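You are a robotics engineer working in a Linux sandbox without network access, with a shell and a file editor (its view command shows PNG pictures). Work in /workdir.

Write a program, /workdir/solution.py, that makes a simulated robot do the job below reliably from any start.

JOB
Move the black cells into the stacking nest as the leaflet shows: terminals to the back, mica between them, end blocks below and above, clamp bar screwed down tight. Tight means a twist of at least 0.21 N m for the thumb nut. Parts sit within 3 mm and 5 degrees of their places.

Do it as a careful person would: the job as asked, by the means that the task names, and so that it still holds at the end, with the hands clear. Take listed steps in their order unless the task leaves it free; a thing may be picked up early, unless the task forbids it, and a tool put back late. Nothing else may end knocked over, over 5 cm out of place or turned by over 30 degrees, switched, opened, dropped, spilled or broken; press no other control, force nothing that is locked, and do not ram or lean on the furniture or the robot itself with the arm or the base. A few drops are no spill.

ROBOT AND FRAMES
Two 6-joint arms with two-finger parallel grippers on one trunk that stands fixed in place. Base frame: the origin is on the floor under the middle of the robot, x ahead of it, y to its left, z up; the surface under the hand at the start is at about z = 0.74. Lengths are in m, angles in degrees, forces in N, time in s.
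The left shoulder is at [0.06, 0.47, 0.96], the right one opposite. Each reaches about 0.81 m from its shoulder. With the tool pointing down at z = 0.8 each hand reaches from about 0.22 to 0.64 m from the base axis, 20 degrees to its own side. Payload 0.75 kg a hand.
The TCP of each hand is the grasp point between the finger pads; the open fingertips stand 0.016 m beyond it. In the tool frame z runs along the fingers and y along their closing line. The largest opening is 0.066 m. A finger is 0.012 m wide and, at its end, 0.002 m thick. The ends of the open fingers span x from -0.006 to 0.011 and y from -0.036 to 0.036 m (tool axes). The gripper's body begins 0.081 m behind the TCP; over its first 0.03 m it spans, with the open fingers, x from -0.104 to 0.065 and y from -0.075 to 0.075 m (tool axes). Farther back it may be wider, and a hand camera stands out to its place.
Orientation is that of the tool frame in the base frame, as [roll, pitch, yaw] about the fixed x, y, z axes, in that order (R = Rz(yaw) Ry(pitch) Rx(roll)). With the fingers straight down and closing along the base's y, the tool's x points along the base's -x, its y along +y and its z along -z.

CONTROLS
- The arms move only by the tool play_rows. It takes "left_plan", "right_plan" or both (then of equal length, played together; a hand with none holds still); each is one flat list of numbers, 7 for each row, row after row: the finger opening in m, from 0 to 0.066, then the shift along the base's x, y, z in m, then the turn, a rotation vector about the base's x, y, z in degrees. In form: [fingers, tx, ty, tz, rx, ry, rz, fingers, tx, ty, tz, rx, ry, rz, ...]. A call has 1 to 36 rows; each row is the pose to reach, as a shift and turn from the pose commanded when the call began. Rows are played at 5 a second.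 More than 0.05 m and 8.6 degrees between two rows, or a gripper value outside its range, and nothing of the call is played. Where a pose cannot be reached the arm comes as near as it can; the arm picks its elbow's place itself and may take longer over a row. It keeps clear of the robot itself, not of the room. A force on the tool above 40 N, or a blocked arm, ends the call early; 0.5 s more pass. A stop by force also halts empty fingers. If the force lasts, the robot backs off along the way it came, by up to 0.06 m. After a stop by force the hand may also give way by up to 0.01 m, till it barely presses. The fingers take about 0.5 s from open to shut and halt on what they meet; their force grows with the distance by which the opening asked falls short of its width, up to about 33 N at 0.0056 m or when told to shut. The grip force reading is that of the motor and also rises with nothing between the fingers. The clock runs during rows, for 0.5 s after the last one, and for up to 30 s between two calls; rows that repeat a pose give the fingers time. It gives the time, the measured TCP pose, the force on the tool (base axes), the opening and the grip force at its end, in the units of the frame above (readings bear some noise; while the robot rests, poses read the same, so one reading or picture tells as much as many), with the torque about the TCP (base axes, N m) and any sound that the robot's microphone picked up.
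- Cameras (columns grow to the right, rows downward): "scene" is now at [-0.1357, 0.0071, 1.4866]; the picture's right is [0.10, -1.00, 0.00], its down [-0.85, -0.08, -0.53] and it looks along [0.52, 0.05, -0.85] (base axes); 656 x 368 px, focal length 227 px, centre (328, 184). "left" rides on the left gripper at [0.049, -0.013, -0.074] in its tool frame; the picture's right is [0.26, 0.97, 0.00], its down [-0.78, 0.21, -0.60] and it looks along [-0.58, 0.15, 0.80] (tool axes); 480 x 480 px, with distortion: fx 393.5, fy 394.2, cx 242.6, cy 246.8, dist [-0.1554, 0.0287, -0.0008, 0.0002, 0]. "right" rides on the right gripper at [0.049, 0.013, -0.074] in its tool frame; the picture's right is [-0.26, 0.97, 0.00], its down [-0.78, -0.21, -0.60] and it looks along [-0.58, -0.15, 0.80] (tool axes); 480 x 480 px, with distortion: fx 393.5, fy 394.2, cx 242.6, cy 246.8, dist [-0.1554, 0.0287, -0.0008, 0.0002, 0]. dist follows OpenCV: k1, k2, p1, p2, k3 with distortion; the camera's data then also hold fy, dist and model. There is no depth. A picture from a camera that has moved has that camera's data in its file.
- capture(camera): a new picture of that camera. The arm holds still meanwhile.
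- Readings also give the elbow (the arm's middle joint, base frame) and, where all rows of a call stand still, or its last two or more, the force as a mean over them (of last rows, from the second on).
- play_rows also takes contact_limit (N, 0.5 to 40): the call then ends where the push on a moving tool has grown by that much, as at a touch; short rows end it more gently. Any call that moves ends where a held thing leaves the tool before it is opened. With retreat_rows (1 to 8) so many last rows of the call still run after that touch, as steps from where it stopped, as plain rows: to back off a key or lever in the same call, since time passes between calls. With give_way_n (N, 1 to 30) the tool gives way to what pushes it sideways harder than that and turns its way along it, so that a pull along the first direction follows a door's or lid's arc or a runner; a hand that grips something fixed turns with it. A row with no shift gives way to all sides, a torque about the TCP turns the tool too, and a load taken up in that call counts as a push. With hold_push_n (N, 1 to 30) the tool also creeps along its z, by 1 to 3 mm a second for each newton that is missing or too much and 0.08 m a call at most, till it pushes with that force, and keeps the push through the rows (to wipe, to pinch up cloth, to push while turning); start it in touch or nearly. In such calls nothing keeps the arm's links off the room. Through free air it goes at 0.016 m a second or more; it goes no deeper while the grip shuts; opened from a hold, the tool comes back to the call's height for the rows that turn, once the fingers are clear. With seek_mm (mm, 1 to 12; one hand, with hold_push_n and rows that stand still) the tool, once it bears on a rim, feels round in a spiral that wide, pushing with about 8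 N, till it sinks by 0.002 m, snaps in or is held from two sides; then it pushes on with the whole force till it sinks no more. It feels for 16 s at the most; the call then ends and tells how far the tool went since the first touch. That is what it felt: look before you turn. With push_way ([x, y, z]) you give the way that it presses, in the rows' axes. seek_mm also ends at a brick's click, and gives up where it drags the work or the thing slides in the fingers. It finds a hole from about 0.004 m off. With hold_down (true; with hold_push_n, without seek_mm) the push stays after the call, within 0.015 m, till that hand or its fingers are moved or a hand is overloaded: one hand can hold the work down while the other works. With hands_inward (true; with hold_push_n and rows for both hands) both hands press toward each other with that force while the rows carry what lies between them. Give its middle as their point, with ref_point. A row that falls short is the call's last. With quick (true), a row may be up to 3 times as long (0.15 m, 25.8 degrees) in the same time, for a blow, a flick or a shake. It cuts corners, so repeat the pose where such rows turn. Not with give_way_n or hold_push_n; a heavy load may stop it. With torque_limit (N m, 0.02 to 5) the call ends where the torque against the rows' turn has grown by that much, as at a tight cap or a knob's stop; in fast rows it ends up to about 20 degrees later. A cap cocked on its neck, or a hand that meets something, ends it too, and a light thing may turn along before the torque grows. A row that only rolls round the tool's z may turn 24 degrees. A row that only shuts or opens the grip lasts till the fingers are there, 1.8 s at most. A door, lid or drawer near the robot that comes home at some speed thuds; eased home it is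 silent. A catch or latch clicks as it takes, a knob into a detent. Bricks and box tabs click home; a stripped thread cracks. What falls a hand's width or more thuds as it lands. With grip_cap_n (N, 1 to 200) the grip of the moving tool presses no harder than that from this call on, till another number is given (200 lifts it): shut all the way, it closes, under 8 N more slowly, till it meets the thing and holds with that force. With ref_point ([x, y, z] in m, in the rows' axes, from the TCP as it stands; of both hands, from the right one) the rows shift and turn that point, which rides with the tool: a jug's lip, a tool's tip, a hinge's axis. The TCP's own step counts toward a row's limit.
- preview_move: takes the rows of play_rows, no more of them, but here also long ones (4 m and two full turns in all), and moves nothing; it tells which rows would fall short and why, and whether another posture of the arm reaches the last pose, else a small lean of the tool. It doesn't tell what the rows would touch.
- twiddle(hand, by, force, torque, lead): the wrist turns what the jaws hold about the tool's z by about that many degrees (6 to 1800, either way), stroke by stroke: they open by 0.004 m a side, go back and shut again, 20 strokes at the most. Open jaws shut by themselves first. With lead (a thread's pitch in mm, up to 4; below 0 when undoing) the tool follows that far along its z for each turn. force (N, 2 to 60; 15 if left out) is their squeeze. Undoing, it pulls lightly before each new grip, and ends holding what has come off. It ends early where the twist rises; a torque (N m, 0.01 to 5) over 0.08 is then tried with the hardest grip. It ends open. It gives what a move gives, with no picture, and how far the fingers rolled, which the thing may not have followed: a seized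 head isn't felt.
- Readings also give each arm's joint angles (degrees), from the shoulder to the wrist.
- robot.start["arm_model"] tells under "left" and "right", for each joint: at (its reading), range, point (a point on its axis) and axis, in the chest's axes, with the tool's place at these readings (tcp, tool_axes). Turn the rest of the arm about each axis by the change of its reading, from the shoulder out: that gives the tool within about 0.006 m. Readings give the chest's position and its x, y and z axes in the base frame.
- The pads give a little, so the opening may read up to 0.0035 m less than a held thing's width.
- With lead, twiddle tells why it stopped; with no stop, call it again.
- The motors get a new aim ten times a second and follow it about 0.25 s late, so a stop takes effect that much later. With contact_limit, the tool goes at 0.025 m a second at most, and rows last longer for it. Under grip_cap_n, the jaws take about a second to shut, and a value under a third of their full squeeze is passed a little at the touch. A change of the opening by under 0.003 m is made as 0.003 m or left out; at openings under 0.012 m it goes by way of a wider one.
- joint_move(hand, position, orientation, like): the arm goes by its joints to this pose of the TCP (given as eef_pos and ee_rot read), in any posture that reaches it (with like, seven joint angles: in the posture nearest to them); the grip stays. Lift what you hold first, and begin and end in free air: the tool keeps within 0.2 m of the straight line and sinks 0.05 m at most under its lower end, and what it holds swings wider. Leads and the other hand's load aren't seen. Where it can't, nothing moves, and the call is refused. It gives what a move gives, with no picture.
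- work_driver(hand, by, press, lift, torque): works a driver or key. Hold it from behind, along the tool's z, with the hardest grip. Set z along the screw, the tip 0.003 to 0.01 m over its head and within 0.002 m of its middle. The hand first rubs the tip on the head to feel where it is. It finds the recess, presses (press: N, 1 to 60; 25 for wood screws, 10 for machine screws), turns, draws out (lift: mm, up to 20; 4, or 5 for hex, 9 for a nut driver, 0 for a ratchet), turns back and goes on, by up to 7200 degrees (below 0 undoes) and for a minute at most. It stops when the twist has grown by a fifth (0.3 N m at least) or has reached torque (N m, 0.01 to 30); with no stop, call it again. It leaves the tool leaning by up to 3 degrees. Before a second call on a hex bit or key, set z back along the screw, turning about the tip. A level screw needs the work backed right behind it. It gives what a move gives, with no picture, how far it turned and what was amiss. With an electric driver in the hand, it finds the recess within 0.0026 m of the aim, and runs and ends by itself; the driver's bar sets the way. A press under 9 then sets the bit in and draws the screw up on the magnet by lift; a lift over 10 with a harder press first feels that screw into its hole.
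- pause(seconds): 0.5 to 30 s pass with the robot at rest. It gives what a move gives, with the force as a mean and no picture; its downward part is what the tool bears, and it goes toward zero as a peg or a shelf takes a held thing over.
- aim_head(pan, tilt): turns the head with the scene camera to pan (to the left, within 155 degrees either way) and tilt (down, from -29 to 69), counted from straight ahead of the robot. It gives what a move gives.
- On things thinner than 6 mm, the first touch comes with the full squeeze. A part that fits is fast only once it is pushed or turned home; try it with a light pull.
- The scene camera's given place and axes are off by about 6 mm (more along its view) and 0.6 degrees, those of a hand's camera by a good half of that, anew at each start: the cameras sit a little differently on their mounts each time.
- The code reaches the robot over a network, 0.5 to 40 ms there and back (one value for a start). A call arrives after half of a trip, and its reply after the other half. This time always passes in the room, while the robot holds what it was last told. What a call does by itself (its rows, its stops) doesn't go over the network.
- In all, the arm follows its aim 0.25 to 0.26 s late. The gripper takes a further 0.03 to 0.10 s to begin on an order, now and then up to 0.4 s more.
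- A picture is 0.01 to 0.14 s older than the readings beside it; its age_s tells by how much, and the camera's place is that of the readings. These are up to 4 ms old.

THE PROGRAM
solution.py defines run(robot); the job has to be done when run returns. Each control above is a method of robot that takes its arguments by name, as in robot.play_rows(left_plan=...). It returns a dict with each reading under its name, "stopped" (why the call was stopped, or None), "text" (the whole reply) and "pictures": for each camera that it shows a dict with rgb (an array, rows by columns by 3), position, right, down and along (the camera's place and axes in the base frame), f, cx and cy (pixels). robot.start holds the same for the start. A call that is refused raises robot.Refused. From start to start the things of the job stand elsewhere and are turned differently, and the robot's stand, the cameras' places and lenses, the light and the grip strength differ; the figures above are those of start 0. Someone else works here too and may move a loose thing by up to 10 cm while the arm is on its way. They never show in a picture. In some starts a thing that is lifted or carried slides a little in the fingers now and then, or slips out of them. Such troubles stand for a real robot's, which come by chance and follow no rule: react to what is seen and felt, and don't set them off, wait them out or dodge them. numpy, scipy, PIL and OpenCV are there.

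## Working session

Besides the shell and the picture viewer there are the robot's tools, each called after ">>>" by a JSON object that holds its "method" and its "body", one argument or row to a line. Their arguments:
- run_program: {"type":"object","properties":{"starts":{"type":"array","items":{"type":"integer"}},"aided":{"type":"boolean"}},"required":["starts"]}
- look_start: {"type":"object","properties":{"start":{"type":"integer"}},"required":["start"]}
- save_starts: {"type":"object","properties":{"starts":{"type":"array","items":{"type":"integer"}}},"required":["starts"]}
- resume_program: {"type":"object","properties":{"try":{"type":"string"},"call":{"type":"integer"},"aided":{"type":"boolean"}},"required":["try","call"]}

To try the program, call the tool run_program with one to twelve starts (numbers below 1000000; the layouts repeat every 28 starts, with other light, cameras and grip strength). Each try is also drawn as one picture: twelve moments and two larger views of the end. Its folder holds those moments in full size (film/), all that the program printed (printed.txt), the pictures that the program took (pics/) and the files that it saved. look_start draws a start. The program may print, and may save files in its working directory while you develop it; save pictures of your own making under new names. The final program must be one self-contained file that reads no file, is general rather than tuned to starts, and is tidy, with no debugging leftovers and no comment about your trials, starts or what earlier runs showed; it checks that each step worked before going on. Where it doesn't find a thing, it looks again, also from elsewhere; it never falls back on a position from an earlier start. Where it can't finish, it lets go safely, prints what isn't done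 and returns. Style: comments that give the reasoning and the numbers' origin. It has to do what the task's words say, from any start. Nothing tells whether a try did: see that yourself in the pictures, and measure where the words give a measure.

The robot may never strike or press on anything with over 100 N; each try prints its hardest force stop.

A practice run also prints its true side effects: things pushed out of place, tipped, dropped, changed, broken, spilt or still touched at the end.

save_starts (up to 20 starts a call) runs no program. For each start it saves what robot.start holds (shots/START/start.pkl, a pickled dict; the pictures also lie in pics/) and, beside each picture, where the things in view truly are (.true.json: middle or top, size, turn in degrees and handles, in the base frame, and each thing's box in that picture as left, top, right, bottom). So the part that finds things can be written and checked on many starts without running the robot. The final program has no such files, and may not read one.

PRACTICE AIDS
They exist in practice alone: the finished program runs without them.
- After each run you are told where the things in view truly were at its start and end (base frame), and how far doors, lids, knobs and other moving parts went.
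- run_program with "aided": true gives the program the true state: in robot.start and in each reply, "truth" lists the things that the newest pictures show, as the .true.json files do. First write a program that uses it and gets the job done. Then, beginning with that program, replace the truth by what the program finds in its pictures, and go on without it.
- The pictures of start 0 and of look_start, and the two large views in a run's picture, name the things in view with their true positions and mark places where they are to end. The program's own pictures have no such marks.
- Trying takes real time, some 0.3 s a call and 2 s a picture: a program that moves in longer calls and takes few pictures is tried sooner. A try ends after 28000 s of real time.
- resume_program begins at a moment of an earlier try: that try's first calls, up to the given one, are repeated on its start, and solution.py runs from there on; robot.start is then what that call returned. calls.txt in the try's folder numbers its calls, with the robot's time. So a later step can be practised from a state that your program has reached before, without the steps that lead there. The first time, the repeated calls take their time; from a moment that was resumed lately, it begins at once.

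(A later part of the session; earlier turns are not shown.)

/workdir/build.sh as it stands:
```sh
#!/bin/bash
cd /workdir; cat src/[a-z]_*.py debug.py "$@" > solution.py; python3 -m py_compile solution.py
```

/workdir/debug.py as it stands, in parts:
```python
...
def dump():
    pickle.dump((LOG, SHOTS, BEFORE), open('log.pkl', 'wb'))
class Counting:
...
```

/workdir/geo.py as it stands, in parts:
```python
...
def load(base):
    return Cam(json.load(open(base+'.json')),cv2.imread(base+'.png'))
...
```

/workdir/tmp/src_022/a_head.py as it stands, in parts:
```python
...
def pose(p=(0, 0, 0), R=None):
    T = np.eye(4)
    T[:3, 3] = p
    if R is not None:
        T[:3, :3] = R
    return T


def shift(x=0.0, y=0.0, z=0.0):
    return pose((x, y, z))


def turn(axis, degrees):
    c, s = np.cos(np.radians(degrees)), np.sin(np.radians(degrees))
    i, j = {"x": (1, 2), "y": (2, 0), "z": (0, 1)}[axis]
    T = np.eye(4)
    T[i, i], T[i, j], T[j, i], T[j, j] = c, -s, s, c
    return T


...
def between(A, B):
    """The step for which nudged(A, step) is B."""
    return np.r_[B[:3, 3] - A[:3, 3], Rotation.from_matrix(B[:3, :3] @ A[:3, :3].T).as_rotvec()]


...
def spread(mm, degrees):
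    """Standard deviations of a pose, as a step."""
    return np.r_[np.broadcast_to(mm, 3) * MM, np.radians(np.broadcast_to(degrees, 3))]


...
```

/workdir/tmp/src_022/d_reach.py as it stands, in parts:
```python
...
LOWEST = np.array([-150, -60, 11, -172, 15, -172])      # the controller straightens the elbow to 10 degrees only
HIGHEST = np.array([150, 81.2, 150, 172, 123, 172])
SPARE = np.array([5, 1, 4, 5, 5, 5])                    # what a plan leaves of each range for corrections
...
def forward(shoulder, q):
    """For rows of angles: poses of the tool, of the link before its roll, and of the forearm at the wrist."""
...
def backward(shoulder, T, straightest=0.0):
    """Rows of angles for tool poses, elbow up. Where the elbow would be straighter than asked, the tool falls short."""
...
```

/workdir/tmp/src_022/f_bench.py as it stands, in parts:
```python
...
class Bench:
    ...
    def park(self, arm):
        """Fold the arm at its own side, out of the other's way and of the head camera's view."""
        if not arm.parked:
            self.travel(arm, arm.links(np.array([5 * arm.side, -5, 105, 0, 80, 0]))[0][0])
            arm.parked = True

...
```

```bash
cd /workdir && f=runs/022_start51/printed.txt; sed -n '98,116p;160,216p' $f | grep -v "candidate\|  fit" | cut -c1-190; echo ....; sed -n '325,337p' $f | cut -c1-190; echo ....; sed -n '760,816p' $f | cut -c1-190 | grep -v "candidate mica\|candidate nut"
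```

```text
    take nut right lean-12.0 tilt0.0 yaw-96.0 x-0.0 al-0.0 d-0.0 off [ 16.1  13.5 215.1   4.7   0.1   2.2]
  look12 c43 right fix 449/528 d=[-0.3 -0.6 -1.5 -0.2  0.2 -0. ] | 22/24 d=[-0.  -0.   0.2  0.   0.   0. ]
    take nut right lean-12.0 tilt0.0 yaw-96.0 x-0.0 al-0.0 d-0.0 off [ 16.1  13.4 214.9   4.7   0.1   2.2]
  look13 c45 right fix 450/529 d=[ 0.2  0.2  0.1  0.1 -0.  -0. ] | 24/24 d=[ 0.   0.   0.2 -0.   0.   0. ]
    take nut right lean-12.0 tilt0.0 yaw-96.0 x0.0 al-0.0 d0.0 off [ 16.2  13.3 208.5   4.2   0.6   2.2]
  look14 c47 right fix 452/538 d=[ 1.2  1.1  3.8  0.6 -0.5 -0.1] | 21/24 d=[-0.2  0.1  0.2 -0.1 -0.1  0. ]
    take nut right lean-12.0 tilt0.0 yaw-96.0 x0.0 al0.0 d-0.0 off [ 14.7  14.3 212.2   4.8   0.1   2.2]
  look15 c49 right fix 447/536 d=[-1.  -1.1 -3.7 -0.6  0.5 -0. ] | 24/24 d=[ 0.4  0.   3.8  0.2  0.3 -0. ]
    take nut right lean-12.0 tilt-0.0 yaw-96.0 x-0.0 al0.0 d0.0 off [ 16.8  12.5 203.7   3.9   0.6   1.9]
  look16 c51 right fix 451/528 d=[-0.1  0.1 -0.3  0.   0.  -0. ] | 22/24 d=[-0.1 -0.1 -0.3  0.2 -0.3 -0. ]
    take nut right lean-12.0 tilt-0.0 yaw-96.0 x0.0 al-0.0 d0.0 off [ 17.3  12.  207.1   3.7   0.8   1.9]
  look17 c53 right fix 462/531 d=[ 0.  -0.  -0.3 -0.   0.  -0. ] | 23/24 d=[-0.   0.  -0.1 -0.2 -0.1 -0. ]
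    take nut right lean-12.0 tilt0.0 yaw-96.0 x-0.0 al-0.0 d-0.0 off [ 17.4  11.8 209.    4.    0.8   1.9]
    at grip [-16.9   9.5 214.9   4.1   0.4   1.6] touch False F[0.4, 0.9, -2.1] T[0.08, -0.01, 0.04] 
Trouble: the fingers didn't get down beside the nut
    STOP F[-3.0, -1.5, -2.7] T[0.0, 0.1, -0.04] stopped in row 32 (right hand): the arm was blocked; the commanded pose is now the measured one
Trouble: the right arm was stopped on its way: stopped in row 32 (right hand): the arm was blocked; the commanded pose is now the measured one
  look18 c64 scene fix 0/0 d=[-2.6  2.8  3.5 -0.2 -0.2 -0. ]
  look19 c66 left fix 149/169 d=[-0.4  0.1 -0.3 -0.1 -0.3 -0.3] | 136/137 d=[ 4.3 -0.5 -1.1 -0.1  1.5  1.4]
  look20 c68 left fix 471/559 d=[-2.4  2.3 -0.   0.5  0.3  0. ] | 19/21 d=[ 4.7 -0.7  0.  -0.2  0.1 -0. ]
  look21 c71 right fix 191/206 d=[ 0.3  1.  -0.7  0.1  0.1  0.1] | 22/22 d=[ 6.6 -0.2  0.1 -0.   0.   0. ]
  look22 c73 right fix 123/195 d=[ 0.6  0.1 -1.  -0.  -0.1 -0. ] | 82/90 d=[ 6.1 -1.7 -1.1 -1.1  1.3  0.8]
  look23 c75 right fix 331/425 d=[-1.4 -0.8  1.  -0.1  0.3 -0.3] | 103/103 d=[ 3.2 -1.4 -0.5  0.2  1.5 -0.6]
  look24 c77 right fix 60/80 d=[-1.  -0.  -0.  -0.   0.1  0.1] | 95/95 d=[ 2.3 -1.  -0.1 -0.3  1.5 -1. ]
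CHECKPOINT 0 call 77 t=144.1,158.7 cpu=34
  look25 c79 right fix 37/39 d=[-1.8 -0.1 -0.9 -0.1  0.3  0.1] | 71/84 d=[-0.3 -0.5 -0.2 -0.1 -0.2  0.2]
    take nut right lean15.0 tilt-0.0 yaw84.0 x0.0 al-0.0 d0.0 off [ 0.2  1.8 16.9  0.8  0.4  0.7]
  look26 c83 right fix 30/30 d=[-0.  -0.1 -0.2 -0.   0.   0. ] | 70/84 d=[-0.2  0.1  0.  -0.1 -0.1  0.3]
    take nut right lean15.0 tilt0.0 yaw84.0 x0.0 al-0.0 d-0.0 off [ 1.6  0.3 20.3  0.5  0.4  0.5]
    at grip [-1.1 -1.3  0.5 -0.1  0.2 -0.4] touch False F[2.0, 1.6, -3.3] T[0.1, -0.04, 0.03] 
    opening 0.0281 33.3
  look27 c88 right fix 17/28 d=[ 0.1  0.   0.1 -0.  -0.   0.1] | 59/59 d=[-2.6 -0.1 -1.8 -0.2  0.4 -0. ]
    held lean15.4 tilt0.2 yaw-0.1 x0.1 al2.4 d2.1 at [110.6, 13.3, 45.8, 0.1, 0.0, 83.9] 0.0281
    lay nut [-185.0, 210.0, 9.0, 0.0, 0.0, 105.0] [1.2]
  look28 c90 right fix 62/70 d=[ 0.3 -1.   1.   0.   0.1  0.3] | 58/58 d=[ 0.1  0.  -0.2  0.   0.5  0.1]
    held lean15.9 tilt0.2 yaw-0.0 x0.1 al2.4 d1.9 at [-186.0, 207.9, 30.3, 0.3, 0.1, 104.9] 0.0281
  look29 c94 right fix 53/59 d=[-0.1 -0.1 -0.1  0.1  0.1  0. ] | 54/58 d=[ 0.  -0.  -0.1 -0.1  0.   0. ]
    held lean15.9 tilt0.3 yaw-0.0 x0.1 al2.3 d1.8 at [-185.5, 210.0, 22.5, 0.1, -0.4, 105.1] 0.0281
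      lower [-0.1  0.6 13.5  0.4  0.2  0.1] F[-0.5, 0.8, 2.1] T[-0.09, 0.18, -0.01] 
      lower [ 0.1  1.2 13.8  0.7  0.1 -0.1] F[-1.2, -2.1, 0.8] T[-0.01, 0.09, 0.0] 
      lower [ 0.2  1.8 13.5  0.8  0.1  0.2] F[-2.0, -4.5, 4.1] T[0.09, 0.29, 0.03] 
      lower [ 2.2  2.  14.7  0.9 -0.4 -0.4] F[-0.3, -4.4, 3.0] T[0.08, 0.12, 0.0] 
      lower [ 0.9  2.3 13.7  0.7  0.3  0.3] F[-1.2, -4.3, 1.2] T[0.04, 0.05, -0.01] 
      lower [ 0.9  1.7 12.6  0.9  0.3 -0.4] F[0.9, 7.6, 6.9] T[-0.19, 0.66, -0.03] 
    laid [-184.1, 212.0, 21.6, 0.0, -1.0, 104.6] F[0.9, 7.6, 6.9] T[-0.19, 0.66, -0.03] 
  look30 c103 right fix 186/212 d=[ 1.1  0.6  0.3  0.2  0.  -0.1] | 36/41 d=[0.9 2.8 0.4 0.2 0.  0.2]
    rests [-183.3, 214.7, 9.4, -0.0, -0.2, 104.7] 0.78
CHECKPOINT 0 call 104 t=144.1,199.6 cpu=38
  look31 c107 right fix 323/346 d=[-1.3 -3.4  0.7  0.1  0.4  0.1] | 9/12 d=[ 3.2 -0.6  0.6 -0.   0.5  2.7]
    take block right lean24.0 tilt0.0 yaw0.0 x0.0 al-36.0 d-4.0 off [268.7 245.8  16.7  10.9   4.5  45.6]
    STOP F[-4.8, -5.9, 5.7] T[0.21, -0.09, 0.15] stopped in row 6 (right hand): the force on the tool passed its limit at 47 N (the readings are from after the stop); the commanded pose is n
Trouble: the right arm was stopped on its way: stopped in row 6 (right hand): the force on the tool passed its limit at 47 N (the readings are from after the stop); the commanded pose is now
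....
    held lean-0.0 tilt-1.4 yaw0.0 x-0.3 al-0.1 d-4.8 at [-145.9, 31.9, 29.4, -0.1, 0.1, 176.7] 0.0516
      lower [-1.   0.8 -1.2 -0.1 -0.1 -0.3] F[-0.6, -1.6, 1.1] T[0.3, 0.09, -0.02] 
    laid [-146.1, 33.0, 17.9, 0.1, 0.1, 176.7] F[-0.6, -1.6, 1.1] T[0.3, 0.09, -0.02] 
  look51 c171 left fix 111/114 d=[-0.1  0.3 -0.1  0.  -0.  -0.1] | 299/369 d=[ 1.  -0.3 -1.1  0.7  0.7 -0.1]
    rests [-145.1, 32.7, 17.6, -0.2, -0.0, 176.6] 0.8
  look52 c175 right fix 180/194 d=[ 0.1 -0.2  1.4 -0.   0.   0. ] | 189/229 d=[ 0.8  0.7 -1.3  0.4  2.   0.5]
    take cell right lean21.0 tilt0.0 yaw0.0 x0.0 al-42.0 d-4.0 off [ 1.1  1.2 29.7  0.3  1.4  0.5]
  look53 c179 right fix 183/194 d=[ 0.1  0.1 -0.1  0.   0.  -0. ] | 186/232 d=[-0.2  0.5 -0.2  0.2 -0.  -0.1]
    take cell right lean21.0 tilt0.0 yaw0.0 x-0.0 al-42.0 d-4.0 off [ 2.4  0.2 19.6  0.2  0.2  0.4]
    at grip [-1.1  0.9 -0.2  0.2 -0.2  0.2] touch False F[-0.4, 0.0, 3.2] T[-0.1, 0.12, 0.03] 
    opening 0.0467 33.2
Trouble: the fingers didn't get the cell
      candidate cell [ 83. 207.] 0 0.78
....
      lower [ 0.7 -1.2 -0.9 -0.3 -0.1 -0.1] F[-0.7, -2.0, 0.7] T[0.01, 0.01, -0.02] 
    release [0.6, -1.1, 120.9, -0.6, -0.1, -0.0] F[-0.7, -2.0, 0.7] T[0.01, 0.01, -0.02]  room [8.9] [ 50.3  56.9  44.7 -12.   85.3 140.8]
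  look180 c590 right fix 483/513 d=[ 0.1 -0.  -0.   0.   0.   0. ] | 88/93 d=[-0.2 -0.1 -0.7 -0.1 -0.  -0.1]
    rests [-0.2, -0.1, 116.8, -0.1, -0.0, -0.1] 0.9
CHECKPOINT 11 call 591 t=1043.2,1118.7 cpu=230
Trouble: no cell is within reach
      candidate cell [-193.  585.] 125 0.04
        fit 6 42 [-189.4, 590.1, 7.0, -0.0, -0.0, 124.8]
      candidate cell [-169.   33.] 175 -0.1
        fit 95 112 [-163.8, 31.2, 7.1, -0.1, 0.2, 174.4]
      candidate block [-148. -210.] 0 0.83
        fit 26 47 [-147.6, -209.0, 16.0, -0.0, 0.0, 0.4]
        fit 20 20 [-191.0, 146.8, 9.0, 0.0, 0.0, 0.0]
        fit 20 20 [-189.1, 215.2, 9.0, -0.0, 0.0, -0.0]
      candidate cell [-193.  585.] 125 0.04
        fit 6 42 [-189.4, 590.1, 7.0, -0.0, -0.0, 124.8]
      candidate cell [-169.   33.] 175 -0.1
        fit 95 112 [-163.8, 31.2, 7.1, -0.1, 0.2, 174.4]
      candidate block [-148. -210.] 0 0.83
        fit 26 47 [-147.6, -209.0, 16.0, -0.0, 0.0, 0.4]
        fit 20 20 [-191.2, 147.0, 9.0, 0.0, 0.0, -0.0]
        fit 20 20 [-189.2, 215.3, 9.0, -0.0, 0.0, -0.0]
  look181 c595 scene fix 0/0 d=[-3.5  1.1  3.7 -0.2 -0.3  0.1]
  look182 c597 left fix 547/626 d=[-0.  -0.7 -0.7 -0.1 -0.1  0. ] | 14/21 d=[ 4.5 -0.7  0.1  0.   0.2 -0. ]
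  look183 c599 left fix 561/637 d=[-0.8 -0.2 -0.7  0.  -0.   0. ] | 14/20 d=[ 4.7 -0.5  0.1 -0.1  0.  -0. ]
  look184 c602 right fix 567/685 d=[-1.4  0.7 -0.3 -0.  -0.2 -0.2] | 153/160 d=[ -2.2   0.3   6.5  -1.9 -16.3  -0.9]
  look185 c604 right fix 431/555 d=[ 0.7  0.7  0.1 -0.1  0.1 -0.1] | 66/98 d=[ 3.3 -0.6 -5.   2.6  1.9  0.1]
  look186 c607 left fix 338/367 d=[-0.2 -1.1  1.  -0.1 -0.1  0. ]
  look187 c609 left fix 206/225 d=[ 1.1 -0.1 -0.6 -0.1 -0.3 -0.1]
  look188 c611 left fix 532/615 d=[-0.2  0.5 -0.5  0.  -0.2  0.1]
  look189 c613 left fix 703/783 d=[-1.4 -0.2 -0.9  0.2  0.1 -0.1]
  look190 c616 right fix 252/290 d=[0.2 0.2 0.7 0.  0.  0.2]
  look191 c618 right fix 218/259 d=[ 0.3  0.2 -2.1 -0.2  0.1 -0.1]
  look192 c620 right fix 256/346 d=[ 0.2  0.2 -0.3 -0.  -0.  -0.1]
  look193 c622 right fix 549/662 d=[-0.8 -0.   0.4  0.   0.  -0.1]
      candidate bar [-142.  -24.] 170 0.22
        fit 81 119 [-144.7, -21.9, 29.5, -0.9, -57.8, 174.2]
  look194 c624 right fix 586/684 d=[ 0.2  0.  -0.3  0.  -0.  -0. ] | 75/146 d=[-1.4 -1.   0.3 -1.  -2.4 -0.5]
CHECKPOINT 11 call 624 t=1198.7,1223.1 cpu=270
  look195 c626 right fix 222/296 d=[-1.1 -0.4  0.8 -0.  -0.2  0.1] | 151/188 d=[ 0.6 -0.5 -0.9  2.2  0.4  0.4]
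    take cell right lean-25.0 tilt0.0 yaw13.5 x-0.4 al-60.0 d-2.6 off [ 0.6  2.6 32.5 11.9  1.5  4.2]
  look196 c628 right fix 221/284 d=[-0.1  0.1 -0.3  0.  -0.   0. ] | 128/165 d=[ 0.1  0.   0.1  0.1 -0.2  0.1]
    take cell right lean-25.0 tilt0.0 yaw13.5 x-0.4 al-60.0 d-2.7 off [ 0.8  0.4 30.4  9.8  1.7  3.6]
  look197 c632 right fix 309/330 d=[-0.9  0.   1.   0.   0.1  0.1] | 80/109 d=[-0.2  0.2 -0.5 -0.5 -0.2 -0.1]
    take cell right lean-25.0 tilt0.0 yaw13.5 x-0.8 al-60.1 d-1.6 off [ 8.7  2.  36.6 27.   3.9 17.2]
  look198 c634 right fix 313/347 d=[ 0.1 -0.1  0.1 -0.  -0.  -0.1] | 68/80 d=[-0.3  0.5 -3.   1.5 -4.2 -0.9]
    take cell right lean-25.0 tilt-0.0 yaw13.5 x-2.1 al-60.3 d1.3 off [11.   6.2 49.9 25.2  6.1 19.6]
  look199 c636 right fix 301/346 d=[-0.4  0.1  0.2  0.  -0.   0. ] | 60/64 d=[-0.1  0.1 -0.4  0.2 -0.3 -0.1]
    take cell right lean-25.0 tilt0.0 yaw13.5 x-2.2 al-60.4 d1.5 off [12.9 11.1 56.  29.3  3.6 22.9]
  look200 c638 right fix 207/224 d=[-1.3 -0.1  0.8 -0.   0.1 -0. ] | 0/0 d=[0. 0. 0. 0. 0. 0.]
Trouble: a cell isn't where it was
Trouble: row 2 steps farther than a row can; nothing moved
      candidate cell [-169.   33.] 175 0.17
```

```bash
cd /workdir && cat > lg.py <<'EOF'
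import pickle,sys,numpy as np
np.set_printoptions(linewidth=220,suppress=True,precision=1)
L=pickle.load(open(f'runs/{sys.argv[1]}/log.pkl','rb'))[0]
t0,t1=float(sys.argv[2]),float(sys.argv[3])
for e in L:
    if t0<=e['t']<=t1: print(e['t'],e['arm'][0],'start',e['start'],'goal',e['goal'],'q',e['q'],e['force'],(e['stopped'] or '')[:40])
EOF
python3 lg.py 022_start51 50 135; sed -n 36,46p runs/022_start51/calls.txt | cut -c1-250
```

```text
51.2 r start [39.8 49.2 38.8 -3.6 89.6  0.1] goal [-13.3 -15.6 121.4  -4.5  81.9  -3.7] q [-13.6 -15.9 121.5  -4.7  81.8  -4.2] [2.5, -0.3, 1.4] 
58.9 r start [-13.7 -15.9 121.5  -4.7  81.9  -4.2] goal [ 26.9  68.2  38.6  10.9  64.8 111.2] q [ 27.   68.   38.9  10.8  64.6 111.2] [-5.2, -3.5, 0.9] 
60.3 r start [ 27.1  67.8  39.3  10.9  64.4 111.3] goal [ 26.9  69.5  38.3  11.1  64.1 111.9] q [ 26.9  69.6  38.   11.3  64.5 111.6] [-5.6, -2.5, 0.5] 
62.1 r start [ 27.   69.3  38.6  11.3  64.1 111.7] goal [ 27.   71.7  37.8  11.   62.8 111.6] q [ 26.8  71.5  38.   11.2  62.4 111.7] [-6.2, -2.6, 0.9] 
65.4 r start [ 26.8  72.   37.2  11.1  62.8 111.7] goal [ 26.8  68.9  36.4  10.8  66.6 112.7] q [ 26.8  69.4  35.4  10.7  67.4 112.8] [1.4, 0.0, -2.5] 
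73.3 r start [ 26.9  69.2  35.9  10.7  67.  112.9] goal [ 70.2  51.7  72.    4.9  39.9 155. ] q [ 70.2  51.7  71.8   4.6  40.3 155.3] [-0.6, 0.7, 2.1] 
75.1 r start [ 70.4  51.7  71.7   4.5  40.3 155.6] goal [ 70.1  54.9  72.7   5.3  35.8 153.5] q [ 70.3  53.7  72.6   4.9  37.2 154.1] [0.3, 0.6, 2.0] 
76.1 r start [ 70.3  53.7  72.6   4.9  37.2 154.1] goal [ 70.1  54.9  72.7   5.3  35.8 153.5] q [ 70.2  53.7  72.7   5.   37.1 154. ] [-0.2, 0.8, 2.1] 
77.0 r start [ 70.2  53.7  72.7   5.   37.1 154. ] goal [ 70.1  54.9  72.7   5.3  35.8 153.5] q [ 70.2  53.7  72.9   5.   37.  154. ] [-0.5, 2.4, 0.5] 
78.1 r start [ 70.2  53.7  72.9   5.   37.  154. ] goal [ 70.1  54.9  72.7   5.3  35.8 153.5] q [ 70.1  54.3  72.1   5.8  37.1 153.3] [-1.9, -3.8, 0.7] 
78.8 r start [ 70.1  54.3  72.1   5.8  37.1 153.3] goal [ 70.1  54.9  72.7   5.3  35.8 153.5] q [ 70.   54.3  72.1   5.9  37.  153.2] [0.0, -2.1, 1.5] 
79.8 r start [ 70.   54.3  72.1   5.9  37.  153.2] goal [ 70.1  54.9  72.7   5.3  35.8 153.5] q [ 70.1  54.3  72.1   5.8  37.  153.2] [-1.4, -2.1, 1.4] 
82.0 r start [ 70.1  54.3  72.1   5.7  37.  153.2] goal [ 70.1  53.   72.    5.4  38.4 153.6] q [ 70.1  50.8  71.7   5.1  42.2 154. ] [0.4, -0.1, -3.1] 
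83.7 r start [ 70.2  50.8  71.6   5.1  42.2 154.2] goal [ 70.2  49.3  71.1   4.8  44.1 154.6] q [ 70.   48.2  68.1   4.9  48.1 154.7] [0.9, 1.1, -3.5] 
94.8 r start [ 70.   48.2  68.1   4.9  48.1 154.7] goal [  42.6   66.2   42.5  -10.    58.6 -147.8] q [  44.7   68.4    2.3   -9.    96.1 -132.6] [-0.9, -1.1, 0.6] 
96.1 r start [  44.8   69.6    0.    -9.1   97.2 -132.7] goal [  44.    70.2   36.7  -13.4   63.4 -127.1] q [  44.7   68.5    1.9   -9.    96.1 -132.7] [1.1, 0.4, 0.1] 
97.3 r start [  44.8   69.5    0.    -9.1   97.  -132.7] goal [  44.    70.1   36.7  -13.4   63.3 -127.1] q [  44.7   70.     0.    -9.    97.3 -132.9] [1.2, 0.6, -2.1] 
98.5 r start [  44.8   70.     0.    -9.1   97.2 -132.8] goal [  44.    70.1   36.7  -13.4   63.4 -127.2] q [  44.7   69.9    0.    -9.1   97.2 -133.1] [0.5, -0.1, -2.2] 
99.6 r start [  44.8   70.     0.    -9.2   97.2 -132.9] goal [  44.1   70.2   37.   -13.6   63.7 -127.2] q [  44.7   70.     0.    -9.    97.5 -132.8] [0.8, 0.5, -1.8] 
100.9 r start [  44.8   70.1    0.    -9.2   97.4 -132.7] goal [  44.    69.8   36.4  -13.1   64.  -127.6] q [  44.7   68.9    1.6   -9.    96.9 -132.8] [1.0, 0.9, -1.7] 
102.0 r start [  44.8   69.8    0.    -9.2   97.6 -132.7] goal [  44.    69.3   37.3  -13.2   63.1 -127.4] q [  44.7   68.1    2.9   -9.    96.3 -132.6] [0.3, 1.3, -2.1] 
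103.2 r start [  44.8   69.6    0.    -9.2   97.7 -132.7] goal [  44.    71.2   37.7  -13.6   61.  -126.9] q [  44.7   69.3    0.    -9.1   97.8 -132.9] [0.8, 1.0, -2.4] 
103.9 r start [  44.7   69.3    0.    -9.1   97.8 -132.9] goal [  44.    71.2   37.7  -13.6   61.  -126.9] q [  44.7   68.2    2.    -9.1   96.8 -132.7] [1.0, 1.2, -2.7] 
104.6 r start [  44.7   68.2    2.    -9.1   96.8 -132.7] goal [  44.    71.2   37.7  -13.6   61.  -126.9] q [  44.7   68.2    1.6   -9.4   97.1 -132.6] [0.4, 0.9, -2.1] 
107.1 r start [  44.7   67.7    2.4   -9.1   97.  -132.6] goal [  44.7   64.8   11.    -9.2  100.9 -132.9] q [  44.7   68.5    0.8   -9.1   97.9 -132.6] [1.3, 0.7, -2.6] 
114.5 r start [  44.7   68.5    0.8   -9.1   97.9 -132.6] goal [ -5.  -5. 105.   0.  80.  -0.] q [ 19.5  54.4   9.8 -23.6 117.9   9.9] [-3.0, -1.5, -2.7] stopped in row 32 (right hand): the arm 
119.0 r start [ 18.1  53.9   9.5 -23.5 116.7  11.1] goal [ 18.1  54.7  11.  -25.2 123.    8.1] q [ 18.   53.   12.9 -27.5 123.1   8.2] [-6.0, -2.6, -2.6] 
122.3 r start [ 18.   53.   12.9 -27.5 123.1   8.2] goal [ -5.  -5. 105.   0.  80.  -0.] q [ -6.3  -5.  106.5  -0.1  78.1  -0.1] [3.6, -1.2, 1.2] 
134.5 l start [  5.   -4.9 104.8   0.   80.2   0.2] goal [-25.3  21.3  78.6  -2.4  90.1   0.4] q [-25.3  21.5  78.3  -2.4  90.4   0.7] [-4.0, 1.9, -2.6] 
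36 82.0 s play_rows
37 82.1 s capture
38 83.7 s play_rows
39 90.8 s play_rows
40 94.8 s play_rows
41 94.8 s capture
42 96.1 s play_rows
43 96.2 s capture
44 97.3 s play_rows
45 97.3 s capture
46 98.5 s play_rows
```

```bash
cd /workdir && python3 lg.py 022_start51 175 215; python3 lg.py 022_start51 1220 1300; python3 - <<'EOF'
import pickle
s=pickle.load(open('/workdir/shots/0/start.pkl','rb'))
for j in s['arm_model']['right']['joints'] if isinstance(s['arm_model']['right'],dict) and 'joints' in s['arm_model']['right'] else [s['arm_model']['right']]: print(j)
EOF
```

```text
176.6 r start [ 44.4  70.6  39.1 -16.8  58.3  54.9] goal [ 44.4  67.6  38.  -16.4  62.3  54. ] q [ 44.4  67.5  38.4 -16.5  62.   54.1] [1.7, 2.1, -2.7] 
184.5 r start [ 44.4  67.4  38.6 -16.5  61.9  54.2] goal [ 79.   70.4  33.9 -18.3  66.6  67.6] q [ 79.3  70.9  34.9 -18.8  65.4  68.5] [-0.3, 1.1, 0.8] 
185.7 r start [ 79.3  70.9  35.  -18.8  65.4  68.6] goal [ 79.3  72.1  34.4 -19.1  64.5  68.8] q [ 79.3  71.9  34.5 -18.9  65.3  68.4] [-1.8, -7.0, 2.1] 
186.6 r start [ 79.3  71.9  34.5 -18.9  65.3  68.4] goal [ 79.3  72.1  34.4 -19.1  64.5  68.8] q [ 79.3  72.   34.4 -18.9  64.4  68.6] [-0.3, 0.0, 0.7] 
187.5 r start [ 79.3  72.   34.4 -18.9  64.4  68.6] goal [ 79.3  72.1  34.4 -19.1  64.5  68.8] q [ 79.3  72.   34.4 -18.9  64.4  68.6] [-0.2, 0.3, 1.6] 
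188.9 r start [ 79.3  71.7  34.9 -18.9  64.2  68.7] goal [ 79.3  73.5  34.1 -19.3  63.6  69.1] q [ 79.3  72.   34.4 -19.   64.4  68.7] [-0.5, 0.8, 2.1] 
190.1 r start [ 79.3  72.   34.4 -19.   64.4  68.7] goal [ 79.3  73.5  34.1 -19.3  63.6  69.1] q [ 79.3  71.9  34.5 -19.   64.2  69. ] [-1.2, -2.1, 0.8] 
191.3 r start [ 79.3  71.9  34.5 -19.   64.2  69. ] goal [ 79.3  73.5  34.1 -19.3  63.6  69.1] q [ 79.3  71.9  34.6 -19.   63.8  68.7] [-2.0, -4.5, 4.1] 
192.6 r start [ 79.3  71.9  34.6 -19.   63.8  68.7] goal [ 79.3  73.5  34.1 -19.3  63.6  69.1] q [ 79.2  72.   34.2 -19.6  64.1  69.4] [-0.3, -4.4, 3.0] 
193.9 r start [ 79.2  72.   34.2 -19.6  64.1  69.4] goal [ 79.3  73.5  34.1 -19.3  63.6  69.1] q [ 79.1  72.2  33.9 -18.8  64.3  68.3] [-1.2, -4.3, 1.2] 
194.9 r start [ 79.1  72.2  33.9 -18.8  64.3  68.3] goal [ 79.3  73.5  34.1 -19.3  63.6  69.1] q [ 79.1  72.1  34.3 -18.8  64.   69.2] [0.9, 7.6, 6.9] 
197.7 r start [ 79.1  71.8  34.8 -18.9  63.4  69.3] goal [ 79.1  70.8  34.5 -18.8  64.7  68.9] q [ 79.2  68.4  30.7 -18.8  69.   67.2] [-0.2, 0.6, -3.2] 
199.6 r start [ 79.2  68.2  31.2 -18.9  68.8  67.3] goal [ 79.2  67.5  29.6 -18.7  70.9  66.7] q [ 79.3  67.4  22.6 -17.7  76.3  65.4] [1.6, 6.7, -2.9] 
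207.4 r start [ 79.3  67.4  22.6 -17.7  76.3  65.4] goal [ 24.2  71.4  33.2 -20.   86.7  93.7] q [ 64.5  48.1  81.5 -24.4  48.4  97.8] [0.8, 0.3, 1.6] 
213.6 r start [ 64.5  48.   81.7 -24.4  48.3  97.9] goal [ 23.8  70.9  37.2 -24.3  80.8  92.8] q [ 66.9  43.3  84.5 -53.9  46.1 109.6] [-4.8, -5.9, 5.7] stopped in row 6 (right hand): the force
1223.1 r start [57.1 29.  72.7 -3.6 85.9  1.1] goal [58.4 22.2 77.1 -3.8 88.3  1.1] q [58.1 22.2 77.  -3.6 88.5  1.1] [2.4, 3.4, 0.2] 
1239.7 r start [58.  22.3 76.8 -3.6 88.6  1.1] goal [ 76.5  59.6  57.5 -26.   69.6 -11.2] q [ 76.4  59.5  57.6 -25.9  69.5 -11.4] [-1.8, -5.2, -0.1] 
1247.6 r start [ 76.4  59.7  57.2 -25.9  69.8 -11.5] goal [ 77.4  72.5  37.  -27.7  89.3 -12.8] q [ 76.5  61.7  53.9 -25.9  72.9 -12.1] [-0.7, -5.2, 1.1] 
1249.9 r start [ 76.4  61.8  53.5 -25.9  73.2 -12.2] goal [ 77.5  72.3  37.3 -27.8  89.1 -12.7] q [ 77.   60.8  55.5 -26.6  71.4 -12.6] [-1.4, -5.4, 1.0] 
1251.2 r start [ 77.   60.8  55.5 -26.6  71.4 -12.6] goal [ 77.5  72.3  37.3 -27.8  89.1 -12.7] q [ 76.9  56.4  63.9 -26.7  61.5 -13.5] [-0.4, -2.4, -1.5] 
1252.7 r start [ 76.9  56.4  63.9 -26.7  61.5 -13.5] goal [ 77.5  72.3  37.3 -27.8  89.1 -12.7] q [ 75.4  48.6  77.2 -26.1  43.1 -16.7] [-0.9, -0.4, -1.4] 
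1256.6 r start [ 75.4  48.8  76.9 -26.1  43.2 -16.8] goal [ 77.6  73.1  36.3 -28.3  90.  -12.5] q [ 76.3  47.2  76.7 -27.3  44.4 -15.9] [-0.7, -4.8, 1.2] 
1259.7 r start [ 76.2  47.4  76.3 -27.3  44.7 -15.9] goal [ 78.5  71.6  39.4 -31.   87.6  -8.1] q [ 76.8  44.8  81.2 -31.9  37.3 -12.1] [-0.6, -4.9, 0.9] 
1263.4 r start [ 76.8  44.9  81.  -32.   37.5 -12.1] goal [ 78.6  71.4  39.7 -31.1  87.4  -7.7] q [ 74.6  42.3  86.9 -25.3  22.4 -20.9] [-0.1, -3.5, 1.3] 
1271.0 r start [ 74.6  42.3  86.9 -25.4  22.3 -20.8] goal [ 74.6  37.9  85.4 -21.7  27.9 -25.1] q [  65.6   38.5   92.1  103.6   40.5 -167.6] [1.6, 3.7, -2.3] 
1275.7 r start [  65.6   38.4   92.1  103.6   40.5 -167.6] goal [  65.6   33.9   90.4   97.    38.9 -158.7] q [  75.5   60.7   55.6  106.1   89.  -169. ] [0.5, 3.0, -2.6] 
1280.3 r start [  75.5   60.7   55.6  106.1   89.  -169. ] goal [ -5.  -5. 105.   0.  80.  -0.] q [  73.8  -13.3  134.1  149.9    5.  -177.2] [0.7, 3.4, -0.2] 
1293.6 l start [  5.2  -5.1 105.1  -0.1  79.9   0.4] goal [-60.8  20.3  82.8  -2.2  86.4   0. ] q [-60.8  20.3  82.8  -2.2  86.3  -0.1] [-0.8, 2.4, -1.2] 
1296.2 l start [-60.8  20.3  82.8  -2.3  86.3  -0. ] goal [-65.1  32.4  65.2  -2.3  91.9  -0.1] q [-65.1  32.5  65.   -2.3  92.1  -0.1] [-2.5, 4.9, -0.8] 
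{'at': [59.83, 9.43, 0.0, 69.3, 0.2, 102.18, 59.57], 'range': [[-175.0, 175.0], [-104.0, 70.0], [0.0, 0.0], [2.0, 178.0], [-175.0, 175.0], [-105.0, 126.0], [-175.0, 175.0]], 'point': [[0.06, -0.47, -0.0481], [0.06, -0.47, 0.0], [0.06, -0.47, 0.0], [0.1142, -0.3767, 0.2862], [0.2128, -0.2072, 0.3253], [0.2621, -0.1224, 0.3448], [0.261, -0.1236, 0.2401]], 'axis': [[0.0, 0.0, 1.0], [-0.8645, 0.5026, 0.0], [0.0, 0.0, 0.0], [-0.8645, 0.5026, 0.0], [0.4929, 0.8478, 0.1954], [-0.8648, 0.502, 0.0034], [-0.0109, -0.012, -0.9999]], 'slides': [False, False, False, False, False, False, False], 'tcp': [0.26, -0.1248, 0.1451], 'tool_axes': [[-0.9999, -0.0044, 0.0102], [-0.0045, 0.9999, -0.012], [-0.0101, -0.012, -0.9999]]}
```

```bash
cd /workdir && cat > ex22.py <<'EOF'

def run(robot):
    robot = Counting(robot)
    B = Bench(robot)
    for arm in B.arms: B.park(arm)
    arm = B.arms[1]
    def preview(qs):
        start = forward(arm.shoulder, arm.aim)[0][0]
        rows = [np.r_[0.05, between(start, T) / spread(1000, 1)] for T in forward(arm.shoulder, qs)[0]]
        r = robot.preview_move(right_plan=np.ravel(rows).tolist())
        print({k: v for k, v in r.items() if k != 'pictures'})
    for goal in ([70.1,54.9,72.7,5.3,35.8,153.5],[79.3,73.5,34.1,-19.3,63.6,69.1],[77.4,72.5,37.,-27.7,89.3,-12.8]):
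        g = np.array(goal); up = g - (0, 25, 0, 0, -25, 0)
        print('goal', goal, forward(arm.shoulder, g)[0][0][:3, 3] * 1000)
        preview(np.vstack([np.linspace(arm.aim, up, 8)[1:], np.linspace(up, g, 8)[1:]]))
    print(robot.start['text'])
EOF
./build.sh ex22.py
```

```text
(no output)
```

>>> {"method": "run_program", "body": {
  "starts": [23],
  "aided": true
}}

```text
start 23: the program ran to its end; ended at 10 s after 7 calls; force stops 0; side effects: none; picture: runs/023_start23/film.png
truly, at the start (base frame, m): end block middle [0.285, -0.31, 0.756], turned -90.0 degrees; black cell middle [0.335, 0.107, 0.763], turned -90.0 degrees; mica strip middle [0.273, -0.517, 0.75], turned -86.0 degrees; black cell middle [0.421, 0.107, 0.763], turned 90.0 degrees; mica strip middle [0.367, -0.306, 0.751], turned -85.0 degrees; black cell middle [0.515, 0.107, 0.763], turned -90.0 degrees; mica strip middle [0.374, -0.487, 0.751], turned -81.0 degrees; black cell middle [0.335, 0.28, 0.763], turned -90.0 degrees; mica strip middle [0.465, -0.313, 0.751], turned -87.0 degrees; black cell middle [0.423, 0.281, 0.763], turned -88.0 degrees; mica strip middle [0.46, -0.485, 0.751], turned -89.0 degrees; black cell middle [0.511, 0.28, 0.763], turned 90.0 degrees; end block middle [0.574, -0.299, 0.756], turned -71.0 degrees; clamp bar middle [0.283, -0.108, 0.746], turned -93.0 degrees; thumb nut middle [0.54, -0.086, 0.749], turned -107.0 degrees; thumb nut middle [0.584, -0.165, 0.749], turned 51.0 degrees
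truly, at the end (base frame, m): end block middle [0.285, -0.31, 0.756], turned -90.0 degrees; black cell middle [0.335, 0.107, 0.763], turned -90.0 degrees; mica strip middle [0.273, -0.517, 0.75], turned -86.0 degrees; black cell middle [0.421, 0.107, 0.763], turned 90.0 degrees; mica strip middle [0.367, -0.306, 0.751], turned -85.0 degrees; black cell middle [0.515, 0.107, 0.763], turned -90.0 degrees; mica strip middle [0.374, -0.487, 0.751], turned -81.0 degrees; black cell middle [0.335, 0.28, 0.763], turned -90.0 degrees; mica strip middle [0.465, -0.313, 0.751], turned -87.0 degrees; black cell middle [0.423, 0.281, 0.763], turned -88.0 degrees; mica strip middle [0.46, -0.485, 0.751], turned -89.0 degrees; black cell middle [0.511, 0.28, 0.763], turned 90.0 degrees; end block middle [0.574, -0.299, 0.756], turned -71.0 degrees; clamp bar middle [0.283, -0.108, 0.746], turned -93.0 degrees; thumb nut middle [0.54, -0.086, 0.749], turned -107.0 degrees; thumb nut middle [0.584, -0.165, 0.749], turned 51.0 degrees
107, 0.763], 'size': [0.148, 0.056, 0.014], 'yaw': 90.0, 'tilt': 0, 'foot_top_z': [0.756, 0.77]}, {'name': 'mica strip', 'centre': [0.367, -0.306, 0.751], 'size': [0.148, 0.052, 0.003], 'yaw': -85.0, 'tilt': 0, 'foot_top_z': [0.75, 0.753]}, {'name': 'black cell', 'centre': [0.515, 0.107, 0.763], 'size': [0.148, 0.056, 0.014], 'yaw': -90.0, 'tilt': 0, 'foot_top_z': [0.756, 0.77]}, {'name': 'mica strip', 'centre': [0.374, -0.487, 0.751], 'size': [0.148, 0.052, 0.003], 'yaw': -81.0, 'tilt': 0, 'foot_top_z': [0.75, 0.753]}, {'name': 'black cell', 'centre': [0.335, 0.28, 0.763], 'size': [0.148, 0.056, 0.014], 'yaw': -90.0, 'tilt': 0, 'foot_top_z': [0.756, 0.77]}, {'name': 'mica strip', 'centre': [0.465, -0.313, 0.751], 'size': [0.148, 0.052, 0.003], 'yaw':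 -87.0, 'tilt': 0, 'foot_top_z': [0.75, 0.753]}, {'name': 'black cell', 'centre': [0.423, 0.281, 0.763], 'size': [0.148, 0.056, 0.014], 'yaw': -88.0, 'tilt': 0, 'foot_top_z': [0.756, 0.77]}, {'name': 'mica strip', 'centre': [0.46, -0.485, 0.751], 'size': [0.148, 0.052, 0.003], 'yaw': -89.0, 'tilt': 0, 'foot_top_z': [0.75, 0.753]}, {'name': 'black cell', 'centre': [0.511, 0.28, 0.763], 'size': [0.148, 0.056, 0.014], 'yaw': 90.0, 'tilt': 0, 'foot_top_z': [0.756, 0.77]}, {'name': 'end block', 'centre': [0.574, -0.299, 0.756], 'size': [0.148, 0.052, 0.012], 'yaw': -71.0, 'tilt': 0, 'foot_top_z': [0.75, 0.762]}, {'name': 'clamp bar', 'centre': [0.283, -0.108, 0.746], 'size': [0.22, 0.024, 0.012], 'yaw': -93.0, 'tilt': 0, 'foot_top_z': [0.74, 0.752]}, {'name': 'thumb nut', 'centre': [0.54, -0.086, 0.749], 'size': [0.03, 0.03, 0.018], 'yaw': -107.0, 'tilt': 0, 'foot_top_z': [0.74, 0.758]}, {'name': 'thumb nut', 'centre': [0.584, -0.165, 0.749], 'size': [0.03, 0.03, 0.018], 'yaw': 51.0, 'tilt': 0, 'foot_top_z': [0.74, 0.758]}]}
t: 0.0
left_eef_pos: [0.288, 0.0035, 1.0318]
left_ee_rot: [179.1, -0.5, 179.7]
left_contact_force: [0.1, -0.4, 1.0]
left_torque: [0.0, 0.0, 0.03]
left_opening: 0.066
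left_grip_force: 0.2
left_joint angles: [63.9, 37.9, 0.0, 38.3, 0.1, 104.8, 63.6]
left_elbow: [0.1617, 0.262, 1.16]
right_eef_pos: [0.3703, -0.3129, 1.0648]
right_ee_rot: [-179.6, -0.6, -179.9]
right_contact_force: [0.1, 0.8, 0.1]
right_torque: [-0.02, 0.0, 0.02]
right_opening: 0.066
right_grip_force: 0.0
right_joint angles: [26.9, -1.7, 0.0, 91.2, 0.0, 91.3, 26.7]
right_elbow: [0.1052, -0.4469, 1.2621]
chest position: [0.0, -0.0, 0.9602]
chest axes: [[1.0, 0.0, 0.0], [0.0, 1.0, 0.0], [0.0, 0.0, 1.0]]
head pan, tilt: [-22.0, 63.3]
```

```bash
cd /workdir && head -c 4500 runs/023_start23/printed.txt
```

```text
goal [70.1, 54.9, 72.7, 5.3, 35.8, 153.5] [235.5  46.4 761.9]
{'stopped': None, 'text': "right hand would fall short: row 13, 14 (row 13: the arm would meet the robot's body; short by 0.022 m and 0.0 degrees; no clear posture reaches the last pose from here; it does with the tool turned by [-1.0, 14.0, 4.0] degrees about the base axes)", 'right hand would fall short': "row 13, 14 (row 13: the arm would meet the robot's body; short by 0.022 m and 0.0 degrees; no clear posture reaches the last pose from here; it does with the tool turned by [-1.0, 14.0, 4.0] degrees about the base axes)", 'truth': [{'name': 'end block', 'centre': [0.285, -0.31, 0.756], 'size': [0.148, 0.052, 0.012], 'yaw': -90.0, 'tilt': 0, 'foot_top_z': [0.75, 0.762]}, {'name': 'black cell', 'centre': [0.335, 0.107, 0.763], 'size': [0.148, 0.056, 0.014], 'yaw': -90.0, 'tilt': 0, 'foot_top_z': [0.756, 0.77]}, {'name': 'mica strip', 'centre': [0.273, -0.517, 0.75], 'size': [0.148, 0.052, 0.003], 'yaw': -86.0, 'tilt': 6, 'foot_top_z': [0.74, 0.76]}, {'name': 'black cell', 'centre': [0.421, 0.107, 0.763], 'size': [0.148, 0.056, 0.014], 'yaw': 90.0, 'tilt': 0, 'foot_top_z': [0.756, 0.77]}, {'name': 'mica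 strip', 'centre': [0.367, -0.306, 0.751], 'size': [0.148, 0.052, 0.003], 'yaw': -85.0, 'tilt': 0, 'foot_top_z': [0.75, 0.753]}, {'name': 'black cell', 'centre': [0.515, 0.107, 0.763], 'size': [0.148, 0.056, 0.014], 'yaw': -90.0, 'tilt': 0, 'foot_top_z': [0.756, 0.77]}, {'name': 'mica strip', 'centre': [0.374, -0.487, 0.751], 'size': [0.148, 0.052, 0.003], 'yaw': -81.0, 'tilt': 0, 'foot_top_z': [0.75, 0.753]}, {'name': 'black cell', 'centre': [0.335, 0.28, 0.763], 'size': [0.148, 0.056, 0.014], 'yaw': -90.0, 'tilt': 0, 'foot_top_z': [0.756, 0.77]}, {'name': 'mica strip', 'centre': [0.465, -0.313, 0.751], 'size': [0.148, 0.052, 0.003], 'yaw': -87.0, 'tilt': 0, 'foot_top_z': [0.75, 0.753]}, {'name': 'black cell', 'centre': [0.423, 0.281, 0.763], 'size': [0.148, 0.056, 0.014], 'yaw': -88.0, 'tilt': 0, 'foot_top_z': [0.756, 0.77]}, {'name': 'mica strip', 'centre': [0.46, -0.485, 0.751], 'size': [0.148, 0.052, 0.003], 'yaw': -89.0, 'tilt': 0, 'foot_top_z': [0.75, 0.753]}, {'name': 'black cell', 'centre': [0.511, 0.28, 0.763], 'size': [0.148, 0.056, 0.014], 'yaw': 90.0, 'tilt': 0, 'foot_top_z': [0.756, 0.77]}, {'name': 'end block', 'centre': [0.574, -0.299, 0.756], 'size': [0.148, 0.052, 0.012], 'yaw': -71.0, 'tilt': 0, 'foot_top_z': [0.75, 0.762]}, {'name': 'clamp bar', 'centre': [0.283, -0.108, 0.746], 'size': [0.22, 0.024, 0.012], 'yaw': -93.0, 'tilt': 0, 'foot_top_z': [0.74, 0.752]}, {'name': 'thumb nut', 'centre': [0.54, -0.086, 0.749], 'size': [0.03, 0.03, 0.018], 'yaw': -107.0, 'tilt': 0, 'foot_top_z': [0.74, 0.758]}, {'name': 'thumb nut', 'centre': [0.584, -0.165, 0.749], 'size': [0.03, 0.03, 0.018], 'yaw': 51.0, 'tilt': 0, 'foot_top_z': [0.74, 0.758]}]}
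goal [79.3, 73.5, 34.1, -19.3, 63.6, 69.1] [231.9 121.2 768.4]
{'stopped': None, 'text': "right hand would fall short: row 14 (row 14: the arm would meet the robot's body; short by 0.033 m and 1.0 degrees; no clear posture reaches the last pose from here; it does with the tool turned by [13.0, 26.0, 7.0] degrees about the base axes)", 'right hand would fall short': "row 14 (row 14: the arm would meet the robot's body; short by 0.033 m and 1.0 degrees; no clear posture reaches the last pose from here; it does with the tool turned by [13.0, 26.0, 7.0] degrees about the base axes)", 'truth': [{'name': 'end block', 'centre': [0.285, -0.31, 0.756], 'size': [0.148, 0.052, 0.012], 'yaw': -90.0, 'tilt': 0, 'foot_top_z': [0.75, 0.762]}, {'name': 'black cell', 'centre': [0.335, 0.107, 0.763], 'size': [0.148, 0.056, 0.014], 'yaw': -90.0, 'tilt': 0, 'foot_top_z': [0.756, 0.77]}, {'name': 'mica strip', 'centre': [0.273, -0.517, 0.75], 'size': [0.148, 0.052, 0.003], 'yaw': -86.0, 'tilt': 6, 'foot_top_z': [0.74, 0.76]}, {'name': 'black cell', 'centre': [0.421, 0.107, 0.763], 'size': [0.148, 0.056, 0.014], 'yaw': 90.0, 'tilt': 0, 'foot_top_z': [0.756, 0.77]}, {'name': 'mica strip', 'centre': [0.367, -0.306, 0.751], 'size': [0.148, 0.052, 0.003], 'yaw': -85.0, 'tilt': 0, 'foot_top_z': [0.75, 0.753]}, {'name': 'black cell', 'centre': [0.515, 0.107, 0.763], 'size': [0.148, 0.056, 0.014], 'yaw': -90.0, 'tilt': 0, 'foot_top_z': [0.756, 0.77]}, {'name': 'mica strip', 'centre': [0.374, -0.487, 0.751], 'size': [0.148, 0.052, 0.003], 'yaw': -81.0, 'tilt': 0, 'foot_top_z': [0.75, 0.753]}, {'name': 'black cell', 'centre': [0.335, 0
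```

```bash
cd /workdir && ls runs/022_start51/film | head -20 && cat > ex23.py <<'EOF'

def run(robot):
    import re
    robot = Counting(robot)
    B = Bench(robot)
    for arm in B.arms: B.park(arm)
    rng = np.random.default_rng(0); out = []
    down = pose(R=np.array([[0, 1, 0], [1, 0, 0], [0, 0, -1.0]]))
    while len(out) < 330:
        arm = B.arms[len(out) % 3 > 0]
        y, z = -arm.side * rng.uniform(-0.4, 0.2), rng.choice([0.755, 0.76, 0.775, 0.8, 0.84, 0.9, 0.97])
        yaw = rng.choice([0, 180]) + rng.uniform(-30, 30) if rng.random() < 0.7 else rng.uniform(0, 360)
        R = turn('y', rng.uniform(-15, 15)) @ turn('x', rng.uniform(-45, 45)) @ turn('z', yaw) @ down
        Ts = np.array([shift(x, y, z) @ R for x in np.arange(0.33, 0.12, -0.008)])
        q = backward(arm.shoulder, Ts)
        ok = ((q > LOWEST + SPARE) & (q < HIGHEST - SPARE)).all(1)
        if not ok[5:20].all() or abs(np.diff(q[ok], axis=0)).max() > 20: continue
        Ts, q = Ts[ok], q[ok]
        lead = forward(arm.shoulder, np.linspace(arm.aim, q[0], 9)[1:-1])[0]
        start = forward(arm.shoulder, arm.aim)[0][0]
        rows = [np.r_[0.066, between(start, T) / spread(1000, 1)] for T in np.concatenate([lead, Ts])]
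        try: r = robot.preview_move(**{arm.name + '_plan': np.ravel(rows).tolist()})
        except robot.Refused as e: print('refused', e); continue
        out.append((arm.name, Ts, len(lead), r['text'].split('truth')[0][:400]))
    pickle.dump(out, open('body.pkl', 'wb'))
EOF
./build.sh ex23.py
```

```text
00_0s.png
01_65s.png
02_167s.png
03_267s.png
04_533s.png
05_824s.png
06_1135s.png
07_1302s.png
08_1437s.png
09_1526s.png
10_1635s.png
11_1678s.png
```

>>> {"method": "run_program", "body": {
  "starts": [23],
  "aided": true
}}

```text
start 23: the program ran to its end; ended at 22 s after 334 calls; force stops 0; side effects: none; picture: runs/024_start23/film.png
truly, at the start (base frame, m): end block middle [0.285, -0.31, 0.756], turned -90.0 degrees; black cell middle [0.335, 0.107, 0.763], turned -90.0 degrees; mica strip middle [0.273, -0.517, 0.75], turned -86.0 degrees; black cell middle [0.421, 0.107, 0.763], turned 90.0 degrees; mica strip middle [0.367, -0.306, 0.751], turned -85.0 degrees; black cell middle [0.515, 0.107, 0.763], turned -90.0 degrees; mica strip middle [0.374, -0.487, 0.751], turned -81.0 degrees; black cell middle [0.335, 0.28, 0.763], turned -90.0 degrees; mica strip middle [0.465, -0.313, 0.751], turned -87.0 degrees; black cell middle [0.423, 0.281, 0.763], turned -88.0 degrees; mica strip middle [0.46, -0.485, 0.751], turned -89.0 degrees; black cell middle [0.511, 0.28, 0.763], turned 90.0 degrees; end block middle [0.574, -0.299, 0.756], turned -71.0 degrees; clamp bar middle [0.283, -0.108, 0.746], turned -93.0 degrees; thumb nut middle [0.54, -0.086, 0.749], turned -107.0 degrees; thumb nut middle [0.584, -0.165, 0.749], turned 51.0 degrees
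truly, at the end (base frame, m): end block middle [0.285, -0.31, 0.756], turned -90.0 degrees; black cell middle [0.335, 0.107, 0.763], turned -90.0 degrees; mica strip middle [0.273, -0.517, 0.75], turned -86.0 degrees; black cell middle [0.421, 0.107, 0.763], turned 90.0 degrees; mica strip middle [0.367, -0.306, 0.751], turned -85.0 degrees; black cell middle [0.515, 0.107, 0.763], turned -90.0 degrees; mica strip middle [0.374, -0.487, 0.751], turned -81.0 degrees; black cell middle [0.335, 0.28, 0.763], turned -90.0 degrees; mica strip middle [0.465, -0.313, 0.751], turned -87.0 degrees; black cell middle [0.423, 0.281, 0.763], turned -88.0 degrees; mica strip middle [0.46, -0.485, 0.751], turned -89.0 degrees; black cell middle [0.511, 0.28, 0.763], turned 90.0 degrees; end block middle [0.574, -0.299, 0.756], turned -71.0 degrees; clamp bar middle [0.283, -0.108, 0.746], turned -93.0 degrees; thumb nut middle [0.54, -0.086, 0.749], turned -107.0 degrees; thumb nut middle [0.584, -0.165, 0.749], turned 51.0 degrees
```

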